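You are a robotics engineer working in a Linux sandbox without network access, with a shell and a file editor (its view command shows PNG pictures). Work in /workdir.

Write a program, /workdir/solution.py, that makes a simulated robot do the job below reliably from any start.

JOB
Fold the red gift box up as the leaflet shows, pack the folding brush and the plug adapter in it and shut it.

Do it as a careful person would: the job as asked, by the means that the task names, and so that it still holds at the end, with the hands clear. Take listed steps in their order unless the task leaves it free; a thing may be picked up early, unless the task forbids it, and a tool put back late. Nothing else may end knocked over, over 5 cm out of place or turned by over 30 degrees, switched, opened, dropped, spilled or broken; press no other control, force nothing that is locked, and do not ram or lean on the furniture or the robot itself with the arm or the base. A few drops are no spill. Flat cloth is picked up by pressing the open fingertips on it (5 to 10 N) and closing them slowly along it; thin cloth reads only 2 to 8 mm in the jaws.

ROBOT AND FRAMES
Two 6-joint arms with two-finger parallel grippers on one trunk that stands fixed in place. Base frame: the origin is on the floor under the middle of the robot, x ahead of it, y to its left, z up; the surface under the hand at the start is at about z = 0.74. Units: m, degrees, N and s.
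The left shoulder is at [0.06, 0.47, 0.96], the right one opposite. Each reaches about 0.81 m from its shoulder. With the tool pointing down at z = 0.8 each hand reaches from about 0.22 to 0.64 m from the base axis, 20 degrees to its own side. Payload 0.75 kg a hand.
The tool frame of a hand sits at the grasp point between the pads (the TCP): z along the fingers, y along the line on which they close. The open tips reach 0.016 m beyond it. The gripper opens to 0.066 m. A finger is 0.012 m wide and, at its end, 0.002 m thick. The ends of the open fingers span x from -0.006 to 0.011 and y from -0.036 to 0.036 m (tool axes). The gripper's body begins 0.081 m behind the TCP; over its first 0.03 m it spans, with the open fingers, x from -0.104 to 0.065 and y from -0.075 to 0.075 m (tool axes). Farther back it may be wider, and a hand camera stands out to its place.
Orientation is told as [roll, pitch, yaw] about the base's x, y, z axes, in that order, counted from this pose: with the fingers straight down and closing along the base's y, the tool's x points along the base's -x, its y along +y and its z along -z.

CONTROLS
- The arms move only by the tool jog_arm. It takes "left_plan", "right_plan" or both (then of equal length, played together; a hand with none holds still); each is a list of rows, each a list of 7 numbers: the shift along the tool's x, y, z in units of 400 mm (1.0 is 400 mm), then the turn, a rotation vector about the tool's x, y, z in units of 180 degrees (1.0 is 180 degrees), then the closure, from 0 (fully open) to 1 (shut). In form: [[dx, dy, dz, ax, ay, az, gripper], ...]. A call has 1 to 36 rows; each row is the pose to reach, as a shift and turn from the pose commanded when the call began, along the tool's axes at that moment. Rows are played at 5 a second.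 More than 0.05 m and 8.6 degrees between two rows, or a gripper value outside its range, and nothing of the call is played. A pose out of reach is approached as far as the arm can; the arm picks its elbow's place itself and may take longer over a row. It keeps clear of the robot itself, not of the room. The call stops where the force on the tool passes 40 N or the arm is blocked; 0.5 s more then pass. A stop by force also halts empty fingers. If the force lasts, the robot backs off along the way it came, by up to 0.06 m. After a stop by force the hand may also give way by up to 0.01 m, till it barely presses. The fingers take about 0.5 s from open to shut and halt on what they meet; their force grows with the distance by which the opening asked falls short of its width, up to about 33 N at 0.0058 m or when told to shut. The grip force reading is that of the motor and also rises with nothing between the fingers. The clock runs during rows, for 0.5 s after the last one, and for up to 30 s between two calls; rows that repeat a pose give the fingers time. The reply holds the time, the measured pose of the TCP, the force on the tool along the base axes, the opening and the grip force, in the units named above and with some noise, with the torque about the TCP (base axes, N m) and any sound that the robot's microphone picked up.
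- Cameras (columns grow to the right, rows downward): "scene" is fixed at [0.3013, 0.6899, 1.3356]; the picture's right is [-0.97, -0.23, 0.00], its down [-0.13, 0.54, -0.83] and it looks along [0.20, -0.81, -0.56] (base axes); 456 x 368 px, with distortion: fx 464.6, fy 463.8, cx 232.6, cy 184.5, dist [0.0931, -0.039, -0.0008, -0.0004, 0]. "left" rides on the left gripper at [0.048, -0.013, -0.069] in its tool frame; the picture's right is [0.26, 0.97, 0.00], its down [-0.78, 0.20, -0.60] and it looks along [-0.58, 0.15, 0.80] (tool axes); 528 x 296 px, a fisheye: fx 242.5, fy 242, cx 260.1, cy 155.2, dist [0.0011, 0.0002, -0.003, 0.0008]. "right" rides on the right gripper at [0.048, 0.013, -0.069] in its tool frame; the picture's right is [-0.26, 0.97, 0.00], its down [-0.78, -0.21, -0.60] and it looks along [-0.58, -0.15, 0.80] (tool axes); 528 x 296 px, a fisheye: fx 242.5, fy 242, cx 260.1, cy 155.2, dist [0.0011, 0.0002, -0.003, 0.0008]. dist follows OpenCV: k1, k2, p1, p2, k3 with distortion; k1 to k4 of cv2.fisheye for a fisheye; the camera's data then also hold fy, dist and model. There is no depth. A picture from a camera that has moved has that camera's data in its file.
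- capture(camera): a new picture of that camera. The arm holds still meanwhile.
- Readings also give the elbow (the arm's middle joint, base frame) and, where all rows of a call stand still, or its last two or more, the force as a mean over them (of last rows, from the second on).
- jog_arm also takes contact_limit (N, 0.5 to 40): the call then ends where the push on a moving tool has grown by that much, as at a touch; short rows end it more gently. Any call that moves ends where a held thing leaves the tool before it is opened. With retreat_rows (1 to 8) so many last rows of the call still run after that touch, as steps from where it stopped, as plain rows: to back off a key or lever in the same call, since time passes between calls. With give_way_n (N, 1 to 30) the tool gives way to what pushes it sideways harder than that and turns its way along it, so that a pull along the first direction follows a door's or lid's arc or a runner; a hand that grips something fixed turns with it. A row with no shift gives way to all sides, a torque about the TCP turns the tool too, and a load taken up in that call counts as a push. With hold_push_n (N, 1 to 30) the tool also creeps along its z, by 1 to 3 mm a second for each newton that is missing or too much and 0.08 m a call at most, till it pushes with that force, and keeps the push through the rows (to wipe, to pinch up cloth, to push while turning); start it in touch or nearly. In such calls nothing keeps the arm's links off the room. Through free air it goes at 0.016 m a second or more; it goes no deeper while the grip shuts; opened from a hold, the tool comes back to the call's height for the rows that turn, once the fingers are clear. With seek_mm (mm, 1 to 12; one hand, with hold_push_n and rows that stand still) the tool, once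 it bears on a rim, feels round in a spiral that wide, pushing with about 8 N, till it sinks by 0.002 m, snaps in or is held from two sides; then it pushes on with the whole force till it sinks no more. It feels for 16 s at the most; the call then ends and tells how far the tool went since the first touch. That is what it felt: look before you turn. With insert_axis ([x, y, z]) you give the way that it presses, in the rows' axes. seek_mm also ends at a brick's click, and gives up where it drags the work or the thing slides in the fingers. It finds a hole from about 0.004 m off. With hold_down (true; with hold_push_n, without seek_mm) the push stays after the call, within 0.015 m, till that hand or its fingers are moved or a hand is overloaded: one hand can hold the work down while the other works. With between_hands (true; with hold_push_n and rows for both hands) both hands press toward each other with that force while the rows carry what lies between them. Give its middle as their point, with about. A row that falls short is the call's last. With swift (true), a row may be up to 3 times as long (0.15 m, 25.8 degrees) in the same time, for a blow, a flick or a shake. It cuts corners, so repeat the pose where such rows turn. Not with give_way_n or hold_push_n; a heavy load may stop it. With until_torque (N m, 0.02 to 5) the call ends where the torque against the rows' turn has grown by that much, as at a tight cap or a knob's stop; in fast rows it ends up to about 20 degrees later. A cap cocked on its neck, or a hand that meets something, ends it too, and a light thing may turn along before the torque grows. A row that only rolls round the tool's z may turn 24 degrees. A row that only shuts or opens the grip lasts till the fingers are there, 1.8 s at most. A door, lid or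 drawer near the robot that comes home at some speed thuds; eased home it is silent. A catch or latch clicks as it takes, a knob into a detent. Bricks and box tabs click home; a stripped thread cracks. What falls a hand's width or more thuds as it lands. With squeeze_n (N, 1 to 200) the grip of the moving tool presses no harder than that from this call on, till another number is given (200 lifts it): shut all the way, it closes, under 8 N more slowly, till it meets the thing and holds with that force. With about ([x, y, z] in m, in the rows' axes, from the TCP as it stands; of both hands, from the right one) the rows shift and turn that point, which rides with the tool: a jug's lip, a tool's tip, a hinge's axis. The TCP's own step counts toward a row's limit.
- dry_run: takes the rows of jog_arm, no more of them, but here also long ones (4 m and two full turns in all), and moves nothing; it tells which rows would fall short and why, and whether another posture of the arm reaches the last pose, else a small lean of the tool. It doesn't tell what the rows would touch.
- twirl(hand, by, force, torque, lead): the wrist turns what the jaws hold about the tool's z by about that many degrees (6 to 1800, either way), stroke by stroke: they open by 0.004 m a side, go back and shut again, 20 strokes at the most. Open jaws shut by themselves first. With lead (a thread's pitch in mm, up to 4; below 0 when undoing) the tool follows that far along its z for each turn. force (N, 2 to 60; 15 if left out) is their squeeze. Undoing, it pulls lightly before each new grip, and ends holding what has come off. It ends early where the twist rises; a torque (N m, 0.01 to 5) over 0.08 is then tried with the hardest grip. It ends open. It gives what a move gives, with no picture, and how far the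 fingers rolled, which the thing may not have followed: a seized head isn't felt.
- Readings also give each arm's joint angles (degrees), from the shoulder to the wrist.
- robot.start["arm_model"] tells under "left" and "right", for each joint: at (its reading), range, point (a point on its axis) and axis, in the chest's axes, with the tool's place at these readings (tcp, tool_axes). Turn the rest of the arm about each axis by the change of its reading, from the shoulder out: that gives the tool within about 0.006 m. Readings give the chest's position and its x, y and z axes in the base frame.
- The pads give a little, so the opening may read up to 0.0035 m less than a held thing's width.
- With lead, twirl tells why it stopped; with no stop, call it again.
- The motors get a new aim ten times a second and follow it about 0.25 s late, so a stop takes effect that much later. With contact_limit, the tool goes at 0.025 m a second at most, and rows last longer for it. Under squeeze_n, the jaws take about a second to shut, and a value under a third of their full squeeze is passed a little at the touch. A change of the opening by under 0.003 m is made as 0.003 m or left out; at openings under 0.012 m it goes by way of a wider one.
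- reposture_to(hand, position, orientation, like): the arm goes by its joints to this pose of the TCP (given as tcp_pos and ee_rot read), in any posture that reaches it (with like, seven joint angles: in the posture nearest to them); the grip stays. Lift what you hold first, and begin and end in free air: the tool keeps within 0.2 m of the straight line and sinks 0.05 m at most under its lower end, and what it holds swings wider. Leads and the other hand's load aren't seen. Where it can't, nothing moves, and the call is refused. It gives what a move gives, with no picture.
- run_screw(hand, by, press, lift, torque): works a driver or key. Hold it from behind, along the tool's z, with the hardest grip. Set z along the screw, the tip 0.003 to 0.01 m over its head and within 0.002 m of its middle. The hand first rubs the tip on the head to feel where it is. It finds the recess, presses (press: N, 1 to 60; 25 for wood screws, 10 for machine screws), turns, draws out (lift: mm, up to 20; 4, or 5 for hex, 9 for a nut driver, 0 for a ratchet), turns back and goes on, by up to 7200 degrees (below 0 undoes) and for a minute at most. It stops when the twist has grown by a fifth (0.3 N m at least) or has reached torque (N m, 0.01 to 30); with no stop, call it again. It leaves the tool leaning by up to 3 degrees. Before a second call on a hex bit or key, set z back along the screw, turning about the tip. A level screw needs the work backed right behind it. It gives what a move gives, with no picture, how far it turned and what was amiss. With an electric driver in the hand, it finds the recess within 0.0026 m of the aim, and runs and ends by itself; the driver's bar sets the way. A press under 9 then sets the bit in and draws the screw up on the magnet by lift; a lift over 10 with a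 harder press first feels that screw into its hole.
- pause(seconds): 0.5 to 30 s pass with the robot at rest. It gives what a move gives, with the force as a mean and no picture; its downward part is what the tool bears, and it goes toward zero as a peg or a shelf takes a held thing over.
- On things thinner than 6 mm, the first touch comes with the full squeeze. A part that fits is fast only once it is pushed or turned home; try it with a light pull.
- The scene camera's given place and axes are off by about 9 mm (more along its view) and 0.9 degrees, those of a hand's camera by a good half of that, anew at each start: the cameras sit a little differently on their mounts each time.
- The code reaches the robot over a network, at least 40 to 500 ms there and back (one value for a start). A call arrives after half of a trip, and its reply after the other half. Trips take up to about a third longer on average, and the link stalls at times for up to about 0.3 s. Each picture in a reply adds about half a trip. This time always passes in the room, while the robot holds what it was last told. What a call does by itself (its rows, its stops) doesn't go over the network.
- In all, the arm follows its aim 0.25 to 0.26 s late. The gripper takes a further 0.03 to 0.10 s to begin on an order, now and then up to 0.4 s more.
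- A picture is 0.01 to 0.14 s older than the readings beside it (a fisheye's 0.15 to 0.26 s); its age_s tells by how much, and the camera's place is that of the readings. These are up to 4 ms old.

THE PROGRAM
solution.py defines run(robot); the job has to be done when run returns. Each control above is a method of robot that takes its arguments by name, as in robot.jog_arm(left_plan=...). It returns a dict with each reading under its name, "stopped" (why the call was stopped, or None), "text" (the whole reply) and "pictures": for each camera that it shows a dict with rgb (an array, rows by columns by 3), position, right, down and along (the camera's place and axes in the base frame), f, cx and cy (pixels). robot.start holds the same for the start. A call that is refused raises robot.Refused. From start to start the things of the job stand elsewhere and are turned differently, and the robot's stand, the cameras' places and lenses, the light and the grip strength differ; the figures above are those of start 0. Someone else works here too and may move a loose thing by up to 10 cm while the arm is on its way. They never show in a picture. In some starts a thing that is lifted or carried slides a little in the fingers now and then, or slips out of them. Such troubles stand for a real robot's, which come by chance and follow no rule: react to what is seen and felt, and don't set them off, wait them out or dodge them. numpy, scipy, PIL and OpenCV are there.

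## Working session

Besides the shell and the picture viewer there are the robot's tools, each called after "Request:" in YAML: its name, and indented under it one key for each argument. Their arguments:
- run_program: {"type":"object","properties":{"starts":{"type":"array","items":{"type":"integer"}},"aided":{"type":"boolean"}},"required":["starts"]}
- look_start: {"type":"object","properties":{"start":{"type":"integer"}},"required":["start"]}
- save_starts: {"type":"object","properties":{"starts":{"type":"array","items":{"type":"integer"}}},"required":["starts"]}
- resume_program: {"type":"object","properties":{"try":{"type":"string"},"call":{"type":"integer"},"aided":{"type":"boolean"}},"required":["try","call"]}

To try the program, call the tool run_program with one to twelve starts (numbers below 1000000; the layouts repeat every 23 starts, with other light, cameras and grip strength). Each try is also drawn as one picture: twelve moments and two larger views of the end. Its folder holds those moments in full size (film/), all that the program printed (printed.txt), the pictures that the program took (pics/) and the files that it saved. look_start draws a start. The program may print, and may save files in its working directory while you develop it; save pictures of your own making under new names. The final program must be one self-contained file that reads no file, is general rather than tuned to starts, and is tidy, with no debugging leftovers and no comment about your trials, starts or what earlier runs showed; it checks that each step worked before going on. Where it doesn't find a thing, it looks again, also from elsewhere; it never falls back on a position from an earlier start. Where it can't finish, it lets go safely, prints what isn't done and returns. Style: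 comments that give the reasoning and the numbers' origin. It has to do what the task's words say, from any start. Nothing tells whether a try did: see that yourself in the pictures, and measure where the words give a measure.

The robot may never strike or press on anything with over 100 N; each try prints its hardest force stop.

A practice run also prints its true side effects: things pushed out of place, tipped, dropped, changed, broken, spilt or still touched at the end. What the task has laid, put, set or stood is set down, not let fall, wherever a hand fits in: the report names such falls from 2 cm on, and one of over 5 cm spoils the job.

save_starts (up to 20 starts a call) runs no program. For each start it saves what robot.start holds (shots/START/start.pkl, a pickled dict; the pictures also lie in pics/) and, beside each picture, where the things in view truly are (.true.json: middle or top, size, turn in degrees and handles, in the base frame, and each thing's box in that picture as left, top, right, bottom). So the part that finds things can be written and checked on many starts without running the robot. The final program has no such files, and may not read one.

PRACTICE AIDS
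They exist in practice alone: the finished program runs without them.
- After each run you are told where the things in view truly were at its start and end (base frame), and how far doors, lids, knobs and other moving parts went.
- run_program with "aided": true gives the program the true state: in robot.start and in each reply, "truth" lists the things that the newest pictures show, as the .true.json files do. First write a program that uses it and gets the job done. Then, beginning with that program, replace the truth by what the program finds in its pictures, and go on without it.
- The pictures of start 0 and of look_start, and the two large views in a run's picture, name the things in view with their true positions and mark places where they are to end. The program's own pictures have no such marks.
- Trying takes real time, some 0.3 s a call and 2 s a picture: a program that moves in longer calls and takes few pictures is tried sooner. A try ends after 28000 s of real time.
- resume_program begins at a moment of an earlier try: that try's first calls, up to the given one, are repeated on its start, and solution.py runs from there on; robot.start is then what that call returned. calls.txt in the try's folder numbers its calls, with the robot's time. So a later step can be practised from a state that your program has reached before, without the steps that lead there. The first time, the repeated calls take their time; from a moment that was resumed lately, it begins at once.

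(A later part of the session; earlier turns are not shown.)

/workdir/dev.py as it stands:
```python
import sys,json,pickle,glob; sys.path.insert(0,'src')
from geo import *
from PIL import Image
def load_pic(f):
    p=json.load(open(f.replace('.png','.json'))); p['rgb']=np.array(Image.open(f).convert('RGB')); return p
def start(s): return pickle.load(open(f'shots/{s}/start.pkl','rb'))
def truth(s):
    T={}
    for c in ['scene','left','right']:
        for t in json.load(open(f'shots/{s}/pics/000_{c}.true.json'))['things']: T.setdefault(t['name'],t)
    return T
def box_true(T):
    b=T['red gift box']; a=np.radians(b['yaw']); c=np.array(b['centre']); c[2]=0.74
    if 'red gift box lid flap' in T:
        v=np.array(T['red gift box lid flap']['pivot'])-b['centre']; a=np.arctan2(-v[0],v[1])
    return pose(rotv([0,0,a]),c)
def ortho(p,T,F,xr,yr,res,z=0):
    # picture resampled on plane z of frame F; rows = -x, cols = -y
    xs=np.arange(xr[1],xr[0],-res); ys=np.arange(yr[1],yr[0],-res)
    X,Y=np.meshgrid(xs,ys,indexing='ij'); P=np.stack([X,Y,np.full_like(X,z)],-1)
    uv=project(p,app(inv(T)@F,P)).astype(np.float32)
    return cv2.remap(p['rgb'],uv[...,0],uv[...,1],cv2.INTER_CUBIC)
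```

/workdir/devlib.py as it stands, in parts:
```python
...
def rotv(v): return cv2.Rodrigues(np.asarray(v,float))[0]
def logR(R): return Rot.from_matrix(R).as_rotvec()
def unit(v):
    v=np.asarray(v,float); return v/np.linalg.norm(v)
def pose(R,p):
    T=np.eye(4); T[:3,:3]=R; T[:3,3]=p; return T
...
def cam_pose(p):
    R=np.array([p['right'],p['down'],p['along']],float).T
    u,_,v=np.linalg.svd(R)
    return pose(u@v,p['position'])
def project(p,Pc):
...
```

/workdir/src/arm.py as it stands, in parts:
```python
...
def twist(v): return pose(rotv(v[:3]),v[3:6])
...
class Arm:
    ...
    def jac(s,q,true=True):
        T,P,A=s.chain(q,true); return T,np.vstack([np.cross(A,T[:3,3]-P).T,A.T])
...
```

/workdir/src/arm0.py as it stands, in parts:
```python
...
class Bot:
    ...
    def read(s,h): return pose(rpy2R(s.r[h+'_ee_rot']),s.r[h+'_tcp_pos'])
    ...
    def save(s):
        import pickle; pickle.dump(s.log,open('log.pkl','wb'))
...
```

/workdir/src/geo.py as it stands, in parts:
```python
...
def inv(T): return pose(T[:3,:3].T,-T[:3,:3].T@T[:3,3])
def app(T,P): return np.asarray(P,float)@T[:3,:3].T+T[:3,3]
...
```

```bash
cd /workdir; cat > src/x_1box.py <<'E'
from scipy.optimize import least_squares
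TABLE=0.74
CARD=3.0
def _panels():
    def both(half): return half+[(-x,y) for x,y in half[::-1]]
    P={'base':(None,None,None,both([(91.5,-66.5),(91.5,66.5)])),
       'front':('base',(0,-66.5),(-1,0),both([(92,-123.5),(92,-66.5)])),
       'rim':('front',(0,-123.5),(-1,0),both([(88.8,-130.5),(89,-123.5)])),
       'inner':('rim',(0,-130.5),(-1,0),both([(33,-187),(34.5,-190),(65,-190),(66.5,-187),(86.5,-187),(88.8,-130.5)])),
       'back':('base',(0,66.5),(1,0),both([(92,66.5),(92,123.8)])),
       'lid':('back',(0,123.8),(1,0),both([(88,123.8),(88,246.6)])),
       'flap':('lid',(0,246.6),(1,0),both([(82,246.6),(70.5,295)]))}
    ear=[(94.5,63.2),(146.5,63.2),(146.5,104.3),(137,122.5),(94.5,122.5)]
    wing=[(87,128.3),(96,130),(107,137),(117,148),(127,163),(137,182),(137,221.5),(87,239.8)]
    for n,k in (('R',1),('L',-1)):
        P['side'+n]=('base',(91.5*k,0),(0,-k),[(k*x,y) for x,y in ((91.5,-63.2),(148.5,-63.2),(148.5,63.2),(91.5,63.2))])
        P['earF'+n]=('side'+n,(0,-63.2),(-1,0),[(k*x,-y) for x,y in ear])
        P['earB'+n]=('side'+n,(0,63.2),(1,0),[(k*x,y) for x,y in ear])
        P['wing'+n]=('lid',(87*k,0),(0,-k),[(k*x,y) for x,y in wing])
    return P
PANELS=_panels()
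def _rims():
    out={}
    for name,(_,_,_,poly) in PANELS.items():
        poly=np.array(poly,float); pts=[];dirs=[];mid=[]
        for a,b in zip(poly,np.roll(poly,-1,0)):
            n=int(np.ceil(np.linalg.norm(b-a)/5))
            for k in range(2*n): pts.append(a+(b-a)*k/(2*n)); dirs.append(unit(b-a)); mid.append(k%2==1 and n>1)
        out[name]=(np.array(pts)/1000,np.c_[dirs,np.zeros(len(dirs))],np.array(mid))
    return out
RIMS=_rims()
class Box:
    def __init__(s,x,y,yaw):
        s.v=dict(x=x,y=y,yaw=yaw,**{n:0. for n in PANELS if n!='base'})
    def copy(s,**k):
        b=Box(0,0,0); b.v=dict(s.v,**k); return b
    @property
    def F(s): return pose(rotv([0,0,np.radians(s.v['yaw'])]),[s.v['x'],s.v['y'],TABLE])
    def frames(s):
        out={'base':s.F}
        for n,(parent,at,axis,_) in PANELS.items():
            if parent:
                R=rotv(np.r_[axis,0]*np.radians(s.v[n])); c=np.r_[at,CARD/2]/1000
                out[n]=out[parent]@pose(R,c-R@c)
        return out
    def mask(s,pic,C,k=1):
        H,W=pic['rgb'].shape[:2]; m=np.zeros((H*k,W*k),np.uint8); Ci=inv(C); fr=s.frames()
        for n,(P,_,_) in RIMS.items():
            for z in (0,CARD/2,CARD):
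                Q=app(Ci@fr[n],np.c_[P[::2],np.full(len(P[::2]),z/1000)])
                if Q[:,2].max()>0: cv2.fillPoly(m,[np.round(((np.clip(project(pic,Q),-900,1500)+.5)*k-.5)*16).astype(np.int32)],1,shift=4)
        return m
    def outline(s,pic,C):
        """rim points that lie on the box's outline in this picture: panel, place, outward normal (px)"""
        k=3; m=s.mask(pic,C,k); H,W=pic['rgb'].shape[:2]; Ci=inv(C); fr=s.frames(); out=[]
        for n,(P,D,mid) in RIMS.items():
            P=np.vstack([np.c_[P[mid],np.full(mid.sum(),z)] for z in (0,CARD/1000)]); D=np.vstack([D[mid]]*2)
            uv=project(pic,app(Ci@fr[n],P)); t=project(pic,app(Ci@fr[n],P+D*1e-3))-uv
            N=np.c_[t[:,1],-t[:,0]]/(np.linalg.norm(t,axis=1)[:,None]+1e-9)
            ok=(uv>4).all(1)&(uv<[W-5,H-5]).all(1)&(app(Ci@fr[n],P)[:,2]>0.01)
            def inside(d):
                q=np.clip(np.round((uv+N*d+.5)*k-.5).astype(int),0,[W*k-1,H*k-1]); return m[q[:,1],q[:,0]]>0
            a=~(inside(.6)|inside(3)|inside(5)); b=~(inside(-.6)|inside(-3)|inside(-5)); ok&=a!=b
            if ok.any(): out.append((n,P[ok],uv[ok],(N*np.where(a,1,-1)[:,None])[ok]))
        return out
def colours(pic):
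    if 'red' not in pic:
        f=cv2.GaussianBlur(pic['rgb'].astype(np.float32),(0,0),0.7)
        pic['red']=(f[...,0]-np.maximum(f[...,1],f[...,2]))/(f[...,0]+25); pic['lum']=f[...,1:].mean(2)
        pic['dark']=0.33*np.percentile(pic['lum'],92)
    return pic['red'],pic['lum']
def sample(im,Q): return cv2.remap(im,Q[...,0].astype(np.float32),Q[...,1].astype(np.float32),cv2.INTER_LINEAR,borderMode=cv2.BORDER_REPLICATE)
def match(box,pic,C,reach):
    """for each outline point the nearest step from red card to a bright background, along its normal"""
    red,lum=colours(pic); out=[]; k=np.arange(-reach-3,reach+3.1,.5); d=k[6:-6]
    for n,P,uv,N in box.outline(pic,C):
        Q=uv[:,None]+N[:,None]*k[None,:,None]; v=sample(red,Q); l=sample(lum,Q)
        g=(v[:,4:-8]-v[:,8:-4])*((l[:,12:]>pic['dark'])&(v[:,12:]<0.2)&(v[:,:-12]>0.25))
        i=np.arange(len(g)); j=np.clip(np.argmax(g*(1-.4*np.abs(d)/reach),1),1,len(d)-2); a,b,c=g[i,j-1],g[i,j],g[i,j+1]
        ok=(b>0.12)&(b>=a)&(b>=c); off=d[j]+np.clip(.25*(a-c)/(a-2*b+c-1e-9),-.25,.25)
        if ok.any(): out.append((n,P[ok],(uv+N*off[:,None])[ok],N[ok]))
    return out
def misses(box,pic,C,found,fr=None):
    fr=fr or box.frames(); Ci=inv(C)
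    return np.concatenate([((project(pic,app(Ci@fr[n],P))-uv)*N).sum(1) for n,P,uv,N in found]+[np.zeros(0)])
def fit_camera(box,pic,C,reaches=(40,25,12,6,3,2)):
    """camera pose that lays the model on the picture, with the square root of its information"""
    fr=box.frames()
    for reach in reaches:
        found=match(box,pic,C,reach)
        if sum(len(f[1]) for f in found)<30: return None
        r=least_squares(lambda x:np.r_[misses(box,pic,C@twist(x),found,fr),x*[10,10,10,30,30,30]],np.zeros(6),loss='cauchy',f_scale=max(reach/4,.5),max_nfev=8)
        C=C@twist(r.x)
    e=np.abs(r.fun[:-6])
    return C,r.jac.T@r.jac,int((e<1).sum()),float(np.median(e))
def top_view(pic,C,res=0.004,z=TABLE+0.003):
    X,Y=np.meshgrid(np.arange(0,0.9,res),np.arange(-0.7,0.7,res),indexing='ij')
    P=app(inv(C),np.stack([X,Y,np.full_like(X,z)],-1)); uv=project(pic,P); H,W=pic['rgb'].shape[:2]
    return uv,(P[...,2]>0.02)&(uv>0).all(-1)&(uv<[W-1,H-1]).all(-1)
def find_blank(views):
    res=0.004; vote=0
    for pic,C in views:
        red,lum=colours(pic); uv,ok=top_view(pic,C,res); r=sample(red,uv); l=sample(lum,uv)
        vote=vote+ok*np.where(r>0.3,1.,np.where(l>pic['dark'],-1.,0.))
    vote=np.clip(vote,-1,1).astype(np.float32); best=(-1e9,)
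    for yaw in range(-180,180,3):
        t=np.zeros((161,161),np.uint8); R=rotv([0,0,np.radians(yaw)])[:2,:2]
        for P,_,_ in RIMS.values(): cv2.fillPoly(t,[np.round((P@R.T/res+80)[:,::-1]*16).astype(np.int32)],1,shift=4)
        s=cv2.filter2D(vote,-1,t.astype(np.float32),borderType=cv2.BORDER_CONSTANT); i,j=np.unravel_index(s.argmax(),s.shape)
        best=max(best,(s[i,j]/t.sum(),i*res,j*res-0.7,float(yaw)))
    return Box(*best[1:]),best[0]
def draw(box,pic,C,k=2):
    im=cv2.resize(pic['rgb'],None,fx=k,fy=k,interpolation=cv2.INTER_CUBIC); fr=box.frames()
    for n,(P,_,_) in RIMS.items():
        Q=app(inv(C)@fr[n],np.c_[P,np.full(len(P),CARD/2000)])
        cv2.polylines(im,[np.round(((np.clip(project(pic,Q),-900,1500)+.5)*k-.5)*16).astype(np.int32)],True,(0,255,0),1,cv2.LINE_AA,4)
    return im
E
cat > lib.py <<'E'
from dev import *
import time
for f in ['src/arm.py']+sorted(glob.glob('src/x_*.py')): exec(compile(open(f).read(),f,'exec'))
np.set_printoptions(linewidth=200,suppress=True,precision=2)
E
python3 - <<'E'
from lib import *
for s in range(23):
    st=start(s); p=st['pictures']['scene']; t=time.time(); box,sc=find_blank([(p,cam_pose(p))]); t1=time.time()-t
    F=box_true(truth(s)); t=time.time(); r=fit_camera(box,p,cam_pose(p),(8,4,2,2))
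    print(s,round(sc,2),np.round((box.F[:2,3]-F[:2,3])*1000),round(box.v['yaw']-np.degrees(logR(F[:3,:3])[2]),1),r[2:] if r else None,round(t1,2),round(time.time()-t,2))
E
```

```text
0 0.98 [ 24. -36.] 1.5 (187, 0.09197496545810882) 0.66 0.1
1 0.89 [-5. -7.] 1.0 (245, 0.09072450028588337) 0.66 0.09
2 0.96 [ 10. -18.] 1.0 (338, 0.10204675316400649) 0.64 0.09
3 0.48 [15. -1.] -1.0 (187, 0.09359478768207825) 0.62 0.09
4 0.74 [27. 10.] -1.1 (158, 0.05984424050078921) 0.62 0.1
5 0.37 [ 10. -13.] 0.6 (179, 0.07604557672533188) 0.63 0.08
6 0.95 [-25.  -5.] -1.7 (203, 0.09772399061953946) 0.63 0.1
7 0.93 [ -1. -20.] 1.9 (181, 0.10012513474138066) 0.65 0.1
8 0.91 [ 1. 20.] 0.7 (259, 0.08477632233805249) 0.65 0.09
9 0.84 [  4. -23.] -0.8 (152, 0.07860034902978898) 0.66 0.09
10 0.88 [-44.  -7.] 0.0 (236, 0.08459686225355886) 0.66 0.1
11 0.23 [ 34. 114.] 181.0 (98, 0.15247645971598695) 0.66 0.09
12 0.81 [-11. -10.] -0.8 (174, 0.07803195449933013) 0.68 0.09
13 0.91 [-14.   7.] -1.0 (266, 0.09204373953194007) 0.68 0.11
14 0.89 [-6. 29.] 1.0 (271, 0.09689514901860019) 0.65 0.09
15 0.94 [0. 5.] 0.5 (213, 0.09620769093239988) 0.67 0.1
16 0.89 [-8.  9.] -0.2 (232, 0.0961238147472504) 0.65 0.11
17 0.87 [  5. -23.] -2.0 (332, 0.08649282448125886) 0.69 0.1
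18 0.94 [-11.   0.] -0.2 (217, 0.0829369528549041) 0.69 0.1
19 0.87 [ 1. 11.] 1.0 (320, 0.09453512890721391) 0.67 0.1
20 0.97 [7. 8.] 2.0 (248, 0.0855130166994871) 0.68 0.11
21 0.8 [19. 28.] -1.4 (155, 0.12354664264222734) 0.69 0.12
22 0.8 [-17.   4.] 1.8 (144, 0.10336620976286659) 0.66 0.12
```

```bash
cd /workdir; python3 - <<'E'
from lib import *
C=pickle.load(open('cal5.pkl','rb')); a=Arm('right',start(8)); a.err=C[8,'right']; ims=[]
F=box_true(truth(8)); box=Box(F[0,3],F[1,3],2.3)
for f in ('runs/004_start8/pics/033_right.png','runs/004_start8/pics/038_right.png','runs/004_start8/pics/036_right.png','runs/004_start8/pics/039_scene.png'):
    p=load_pic(f); T=fit_camera(box,p,cam_pose(p))[0]; p['rgb']=(255*(p['rgb']/255.)**.5).astype(np.uint8); im=draw(box,p,T,1.7 if 'right' in f else 1.367)
    k=1.7 if 'right' in f else 1.367
    for x,z,c in ((.16,.74,(255,255,0)),(.16,.833,(0,255,255)),(.14,.833,(255,0,255))):
        P=np.array([[x,y,z] for y in np.arange(-.6,.6,.03)]); P=app(inv(T),P); P=P[P[:,2]>0]
        for u in project(p,P): cv2.circle(im,tuple(np.round(u*k).astype(int)),2,c,-1)
    W=np.zeros((504,900,3),np.uint8); W[:im.shape[0],:im.shape[1]]=im[:504]; ims.append(W)
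Image.fromarray(np.vstack([np.hstack(ims[:2]),np.hstack(ims[2:])])).save('v/a.png')
E
```

```text
(no output)
```

View /workdir/v/a.png

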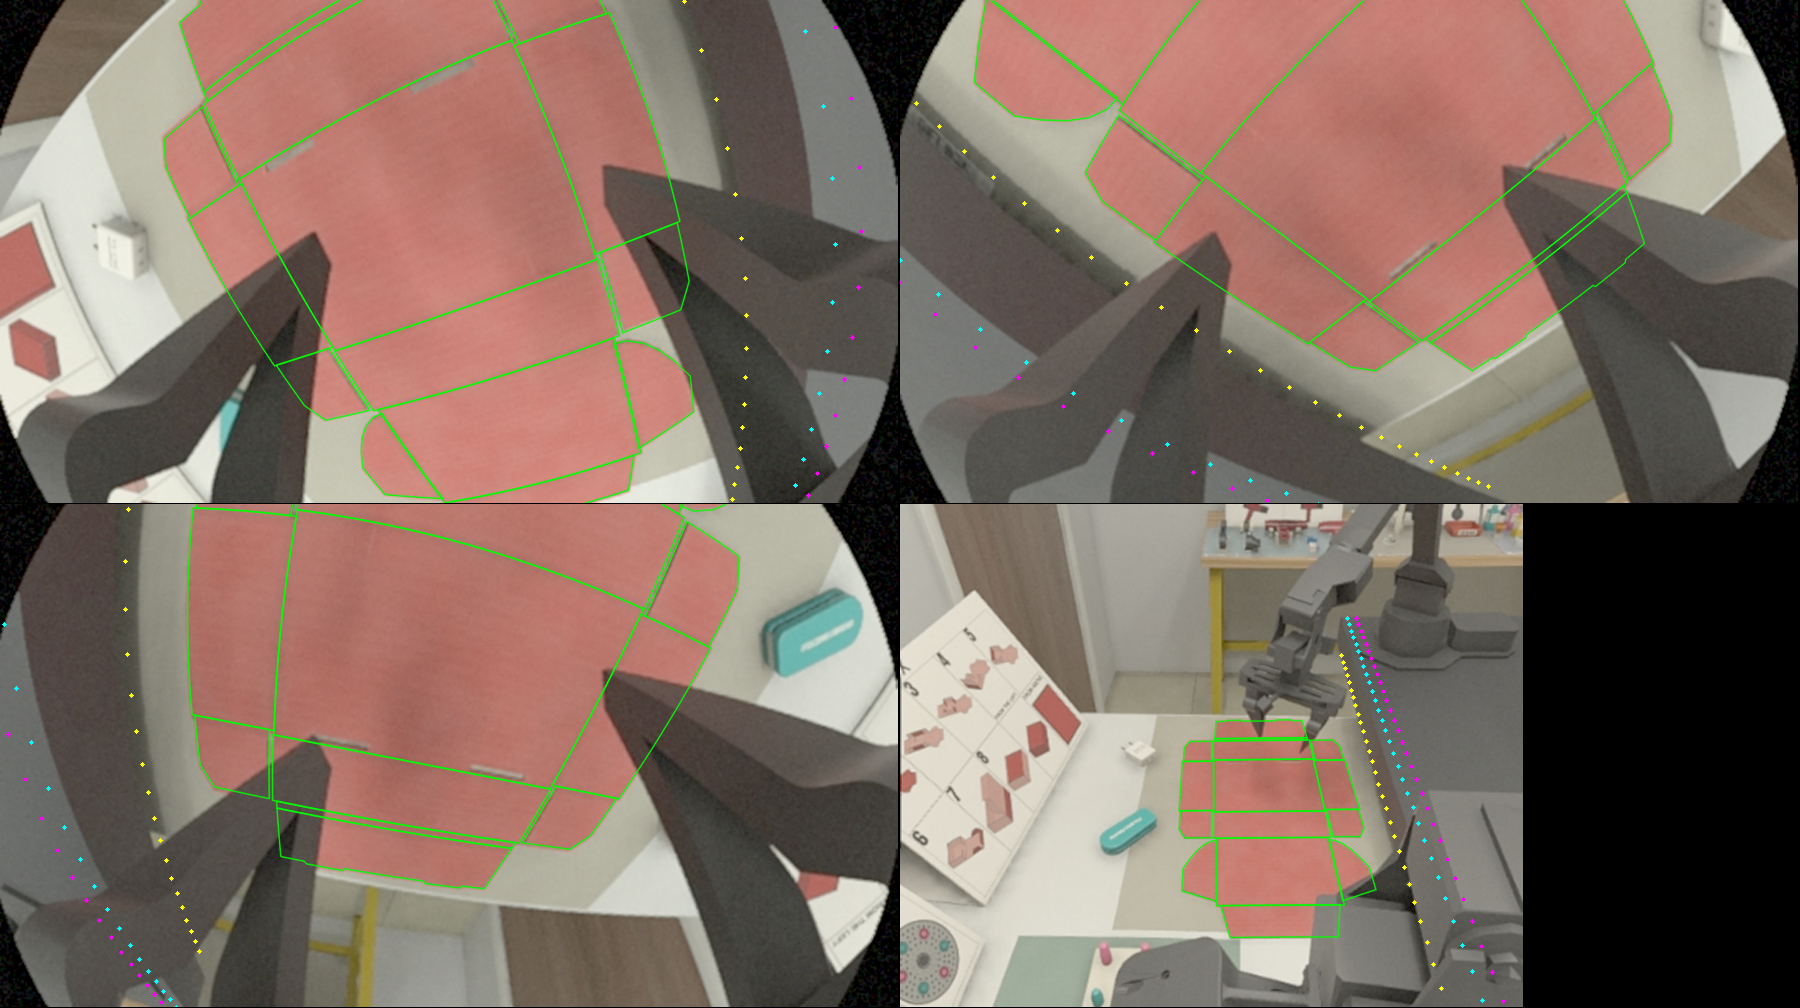

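```bash
cd /workdir; ls; ls src runs; cat mk.sh; wc -l src/*.py devrun.py; cat src/geo.py
```

```text
cal1.pkl
cal1.py
cal2.py
cal3.py
cal4.py
cal5.pkl
cal5.py
dev.py
devlib.py
devrun.py
exp1.py
fit0.py
hand_view.py
lib.py
mk.sh
mont.py
pics
rect1.py
runs
shots
solution.py
src
start0
tab.py
tab2.py
v
runs:
003_start0
004_start8
005_start14
005_start3
005_start8
006_start3
006_start8
007_start8
008_start8
009_start8
010_start8

src:
arm.py
arm0.py
geo.py
x_1box.py
cat src/geo.py src/arm.py $(ls src/x_*.py 2>/dev/null) devrun.py "$@" > devlib.py
python3 -c "import ast;ast.parse(open('devlib.py').read())"
cat > solution.py <<'F'
import sys,shutil
sys.path.insert(0,'/workdir'); sys.dont_write_bytecode=True
shutil.copy('/workdir/devlib.py','devlib_used.py')
import devlib
def run(robot): devlib.run(robot)
F
  142 src/arm.py
   95 src/arm0.py
   40 src/geo.py
  117 src/x_1box.py
   34 devrun.py
  428 total
import numpy as np, cv2
from scipy.spatial.transform import Rotation as Rot
R_DOWN=np.diag([-1.,1,-1])
def rpy2R(a): return Rot.from_euler('xyz',a,degrees=True).as_matrix()@R_DOWN
def R2rpy(R): return Rot.from_matrix(R@R_DOWN.T).as_euler('xyz',degrees=True)
def rotv(v): return cv2.Rodrigues(np.asarray(v,float))[0]
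def logR(R): return Rot.from_matrix(R).as_rotvec()
def unit(v):
    v=np.asarray(v,float); return v/np.linalg.norm(v)
def pose(R,p):
    T=np.eye(4); T[:3,:3]=R; T[:3,3]=p; return T
def inv(T): return pose(T[:3,:3].T,-T[:3,:3].T@T[:3,3])
def app(T,P): return np.asarray(P,float)@T[:3,:3].T+T[:3,3]
def cam_pose(p):
    R=np.array([p['right'],p['down'],p['along']],float).T
    u,_,v=np.linalg.svd(R)
    return pose(u@v,p['position'])
def project(p,Pc):
    Pc=np.asarray(Pc,float); k=p['dist']; x,y,z=Pc[...,0],Pc[...,1],Pc[...,2]
    if p['model']=='fisheye':
        r=np.hypot(x,y)+1e-12; t=np.arctan2(r,z); t2=t*t
        d=t*(1+t2*(k[0]+t2*(k[1]+t2*(k[2]+t2*k[3]))))/r
        u,v=x*d,y*d
    else:
        z=np.maximum(z,1e-3); x=x/z; y=y/z; r2=np.minimum(x*x+y*y,1.5); d=1+r2*(k[0]+r2*(k[1]+r2*k[4]))
        u=x*d+2*k[2]*x*y+k[3]*(r2+2*x*x); v=y*d+k[2]*(r2+2*y*y)+2*k[3]*x*y
    return np.stack([p['f']*u+p['cx'],p['fy']*v+p['cy']],-1)
def rays(p,uv):
    uv=np.asarray(uv,float); k=p['dist']; x=(uv[...,0]-p['cx'])/p['f']; y=(uv[...,1]-p['cy'])/p['fy']
    if p['model']=='fisheye':
        r=np.hypot(x,y)+1e-12; t=r.copy()
        for _ in range(5):
            t2=t*t; t=r/(1+t2*(k[0]+t2*(k[1]+t2*(k[2]+t2*k[3]))))
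        s=np.sin(t)/r
        return np.stack([x*s,y*s,np.cos(t)],-1)
    a,b=x.copy(),y.copy()
    for _ in range(8):
        r2=a*a+b*b; d=1+r2*(k[0]+r2*(k[1]+r2*k[4]))
        a,b=(x-2*k[2]*a*b-k[3]*(r2+2*a*a))/d,(y-k[2]*(r2+2*b*b)-2*k[3]*a*b)/d
    v=np.stack([a,b,np.ones_like(a)],-1); return v/np.linalg.norm(v,axis=-1,keepdims=True)
```

```bash
cd /workdir; cat src/arm.py
```

```text
def frame(z,y):
    z=unit(z); y=unit(np.asarray(y,float)-np.dot(y,z)*z); return np.array([np.cross(y,z),y,z]).T
def lerp(A,B,t): return pose(A[:3,:3]@rotv(t*logR(A[:3,:3].T@B[:3,:3])),A[:3,3]+t*(B[:3,3]-A[:3,3]))
def gap(A,B): return np.linalg.norm(B[:3,3]-A[:3,3]),np.degrees(np.linalg.norm(logR(A[:3,:3].T@B[:3,:3])))
def shift(T,d): return pose(T[:3,:3],T[:3,3]+d)
def twist(v): return pose(rotv(v[:3]),v[3:6])
JOINTS=[0,1,3,4,5,6]
STIFF=np.array([0.75,4.6,4.0,0.6,0.65,0.18])*57.3
class Arm:
    def __init__(s,hand,start):
        m=start['arm_model'][hand]; chest=np.array([0,0,0.96]); s.hand=hand
        s.q0=np.radians(np.array(m['at'])[JOINTS]); s.lim=np.radians(np.array(m['range'])[JOINTS])
        s.pt=np.array(m['point'])[JOINTS]+chest; s.ax=np.array([unit(m['axis'][j]) for j in JOINTS])
        u,_,v=np.linalg.svd(np.array(m['tool_axes']).T)
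        s.T0=pose(u@v,np.array(m['tcp'])+chest)
        s.err=np.zeros(18); s.closure=0.; s.q=s.q0.copy()
        s.update(start); s.cmd=s.read; s.qc=s.q.copy(); s.qd=s.q.copy(); s.side=np.zeros(6)
        s.mount=inv(s.read)@cam_pose(start['pictures'][hand])
    def update(s,r):
        h=s.hand; s.read=pose(rpy2R(r[h+'_ee_rot']),r[h+'_tcp_pos'])
        s.q=s.ik(s.read,np.radians(np.array(r[h+'_joint angles'])[JOINTS]),true=False,margin=-0.1)[0]
        s.force=np.array(r.get(h+'_mean force',r[h+'_force'])); s.gap=r[h+'_finger_gap']
    def chain(s,q,true=True,err=None):
        T=np.eye(4); P=[];A=[]
        if true:
            e=s.err if err is None else err
            R=rotv(e[:3]); T=pose(R,s.pt[1]-R@s.pt[1]+e[3:6]); q=q+e[6:12]
        for i in range(6):
            P.append(app(T,s.pt[i])); A.append(T[:3,:3]@s.ax[i])
            R=rotv(s.ax[i]*(q[i]-s.q0[i])); T=T@pose(R,s.pt[i]-R@s.pt[i])
        return T@s.T0,np.array(P),np.array(A)
    def fk(s,q,true=True,err=None): return s.chain(q,true,err)[0]
    def jac(s,q,true=True):
        T,P,A=s.chain(q,true); return T,np.vstack([np.cross(A,T[:3,3]-P).T,A.T])
    def ik(s,Tg,q,true=True,margin=0.06):
        q=np.array(q,float)
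        for _ in range(40):
            T,J=s.jac(q,true); e=np.r_[Tg[:3,3]-T[:3,3],0.2*cv2.Rodrigues(Tg[:3,:3]@T[:3,:3].T)[0].ravel()]
            if np.linalg.norm(e)<2e-5: break
            J[3:]*=0.2; d=J.T@np.linalg.solve(J@J.T+1e-5*np.eye(6),e)
            q=np.clip(q+d*min(1,0.4/(np.abs(d).max()+1e-12)),s.lim[:,0]+margin,s.lim[:,1]-margin)
        return q,float(np.linalg.norm(e))
    def solve(s,T):
        """joints for a true pose, elbow up and wrist unflipped; None if out of reach"""
        d=T[:3,3]-s.pt[1]
        for roll in (0,2,-2):
            q,e=s.ik(T,[np.arctan2(d[1],d[0])*np.sign(s.ax[0][2]),0.6,1.2,0,1.2,roll])
            if e<1e-3 and abs(q[3])<2.2 and q[2]>0.3 and q[4]>0.1: return q
    @property
    def now(s): return s.fk(s.q)
    @property
    def aim(s): return s.fk(s.qd)
    def camera(s,pic,err=None):
        e=s.err if err is None else err
        return s.fk(pic['q'],True,e)@s.mount@twist(e[12:])
    def gravity(s,q):
        T,P,A=s.chain(q,False); tau=np.zeros(6)
        for m,c,n in ((0.8,(P[1]+P[2])/2,2),(0.75,(P[2]+P[4])/2,4),(0.1,(P[4]+P[5])/2,5),(0.75,app(T,[-0.015,0,-0.12]),6)):
            tau[:n]+=(A[:n]*np.cross(c-P[:n],[0,0,-9.81*m])).sum(1)
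        return tau
    def servo(s,q):
        g=s.gravity(q)
        sag=np.radians(np.array([0,0.158,0.18,0.65,0.45,0])*g)
        band=np.radians([0.26,0.13+0.08*abs(g[1]),0.45,0.12,0.09,0.22])
        return sag,band
    def line(s,way,step=0.02,turn=6):
        """joint path through true poses, in straight pieces"""
        out=[];A=s.aim;q=s.qd
        for B in way:
            d,a=gap(A,B); n=int(max(1,np.ceil(d/step),np.ceil(a/turn)))
            for k in range(1,n+1):
                q,e=s.ik(lerp(A,B,k/n),q)
                if e>2e-3: raise RuntimeError('%s hand cannot reach %s (%.3f)'%(s.hand,np.round(B[:3,3],3),e))
                out.append(q)
            A=B
        return out
    def sweep(s,q1):
        n=int(np.abs(q1-s.qd).max()/0.015)+2; qs=[s.qd+(q1-s.qd)*t for t in np.linspace(0,1,n)]; out=[]; last=s.aim
        for i in range(1,n):
            d,a=gap(last,s.fk(qs[i]))
            if d>0.028 or a>6: out.append(qs[i-1]); last=s.fk(qs[i-1])
        return out+[q1]
    def commands(s,qs,closure=None,push=None):
        """commanded poses that make the soft joints follow qs; push: force (N) on top"""
        out=[]; n=len(qs)
        cl=np.broadcast_to(s.closure if closure is None else closure,(n,)); F=np.broadcast_to(np.zeros(3) if push is None else push,(n,3))
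        for q,c,f in zip(qs,cl,F):
            sag,band=s.servo(q)
            s.side=np.clip(s.side+(q-s.qd)/np.radians(0.08),-1,1); s.qd=q
            qc=q-sag+s.side*band+s.jac(q)[1][:3].T@f/STIFF
            T=s.fk(qc,False); last=out[-1][0] if out else s.cmd
            d,a=gap(last,T); m=int(max(1,np.ceil(d/0.048),np.ceil(a/8.3)))
            out.append((T,float(c),m)); s.qc=qc
        return out

class Bot:
    def __init__(s,robot,start=None):
        s.robot=robot; s.r=robot.start; s.log=[]; s.calls=0
        s.arms={h:Arm(h,start or robot.start) for h in('left','right')}
    def note(s,kind,r,**k):
        s.calls+=1
        if 'left_tcp_pos' in r:
            s.r=r
            for a in s.arms.values(): a.update(r)
        s.truth={t['name'].replace('red gift box ',''):t for t in r.get('truth',[])}
        s.log.append(dict(kind=kind,r=dict(r),qc={h:a.qc for h,a in s.arms.items()},qd={h:a.qd for h,a in s.arms.items()},q={h:a.q for h,a in s.arms.items()},**k))
    def sync(s,a,q):
        T=a.fk(q,False); like=np.zeros(7); like[JOINTS]=np.degrees(q)
        r=s.robot.reposture_to(hand=a.hand,position=[float(x) for x in T[:3,3]],orientation=[float(x) for x in R2rpy(T[:3,:3])],like=[float(x) for x in like])
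        a.cmd=T; a.qc=q; s.note('rep',r); a.qd=a.q.copy(); a.side[:]=0
    def play(s,plans,hold=0,**opt):
        n=max(len(p) for p in plans.values()); rows={a:[] for a in plans}
        for i in range(n+hold):
            now={a:p[i] if i<len(p) else (*p[-1][:2],1) for a,p in plans.items()}; m=max(x[2] for x in now.values())
            for a,(T,c,_) in now.items():
                A=rows[a][-1][0] if rows[a] else a.cmd
                rows[a]+=[(lerp(A,T,k/m),c) for k in range(1,m+1)]
        n=len(next(iter(rows.values())))
        for i in range(0,n,36):
            args={}
            for a,p in rows.items():
                Ti=inv(a.cmd); out=[]
                for T,c in p[i:i+36]:
                    D=Ti@T; out.append([float(x) for x in np.r_[D[:3,3]/0.4,logR(D[:3,:3])/np.pi,c]])
                args[a.hand+'_plan']=out; a.cmd,a.closure=p[i:i+36][-1]
            r=s.robot.jog_arm(**args,**opt); s.note('jog',r)
            if r['stopped'] or 'out of reach' in r['text']:
                raise RuntimeError('STOP %s %s'%(r['stopped'],[l for l in r['text'].split('\n') if 'reach' in l]))
    def go(s,a,*way,closure=None,push=None,step=0.02,turn=6,hold=0,**opt):
        s.play({a:a.commands(a.line(way,step,turn),closure,push)},hold,**opt)
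    def travel(s,a,T,closure=None,hold=0):
        q=a.solve(T)
        if q is None: raise RuntimeError('%s: no ik %s'%(a.hand,T[:3,3]))
        s.play({a:a.commands(a.sweep(q),closure)},hold)
    def shot(s,c):
        r=s.robot.capture(camera=c); p=r['pictures'][c]
        if c in s.arms:
            a=s.arms[c]; p['q']=a.ik(cam_pose(p)@inv(a.mount),a.q,False,-0.1)[0]; p['gap']=a.gap
        p['cam']=c; s.note('shot',r,cam=c); return p
def down(p,az=0,tilt=0,spin=0):
    """tool leaning by tilt towards azimuth az; at spin 0 the big camera block is on top"""
    return pose(rpy2R([0,-tilt,az])@rotv([0,0,np.radians(spin)]),p)
```

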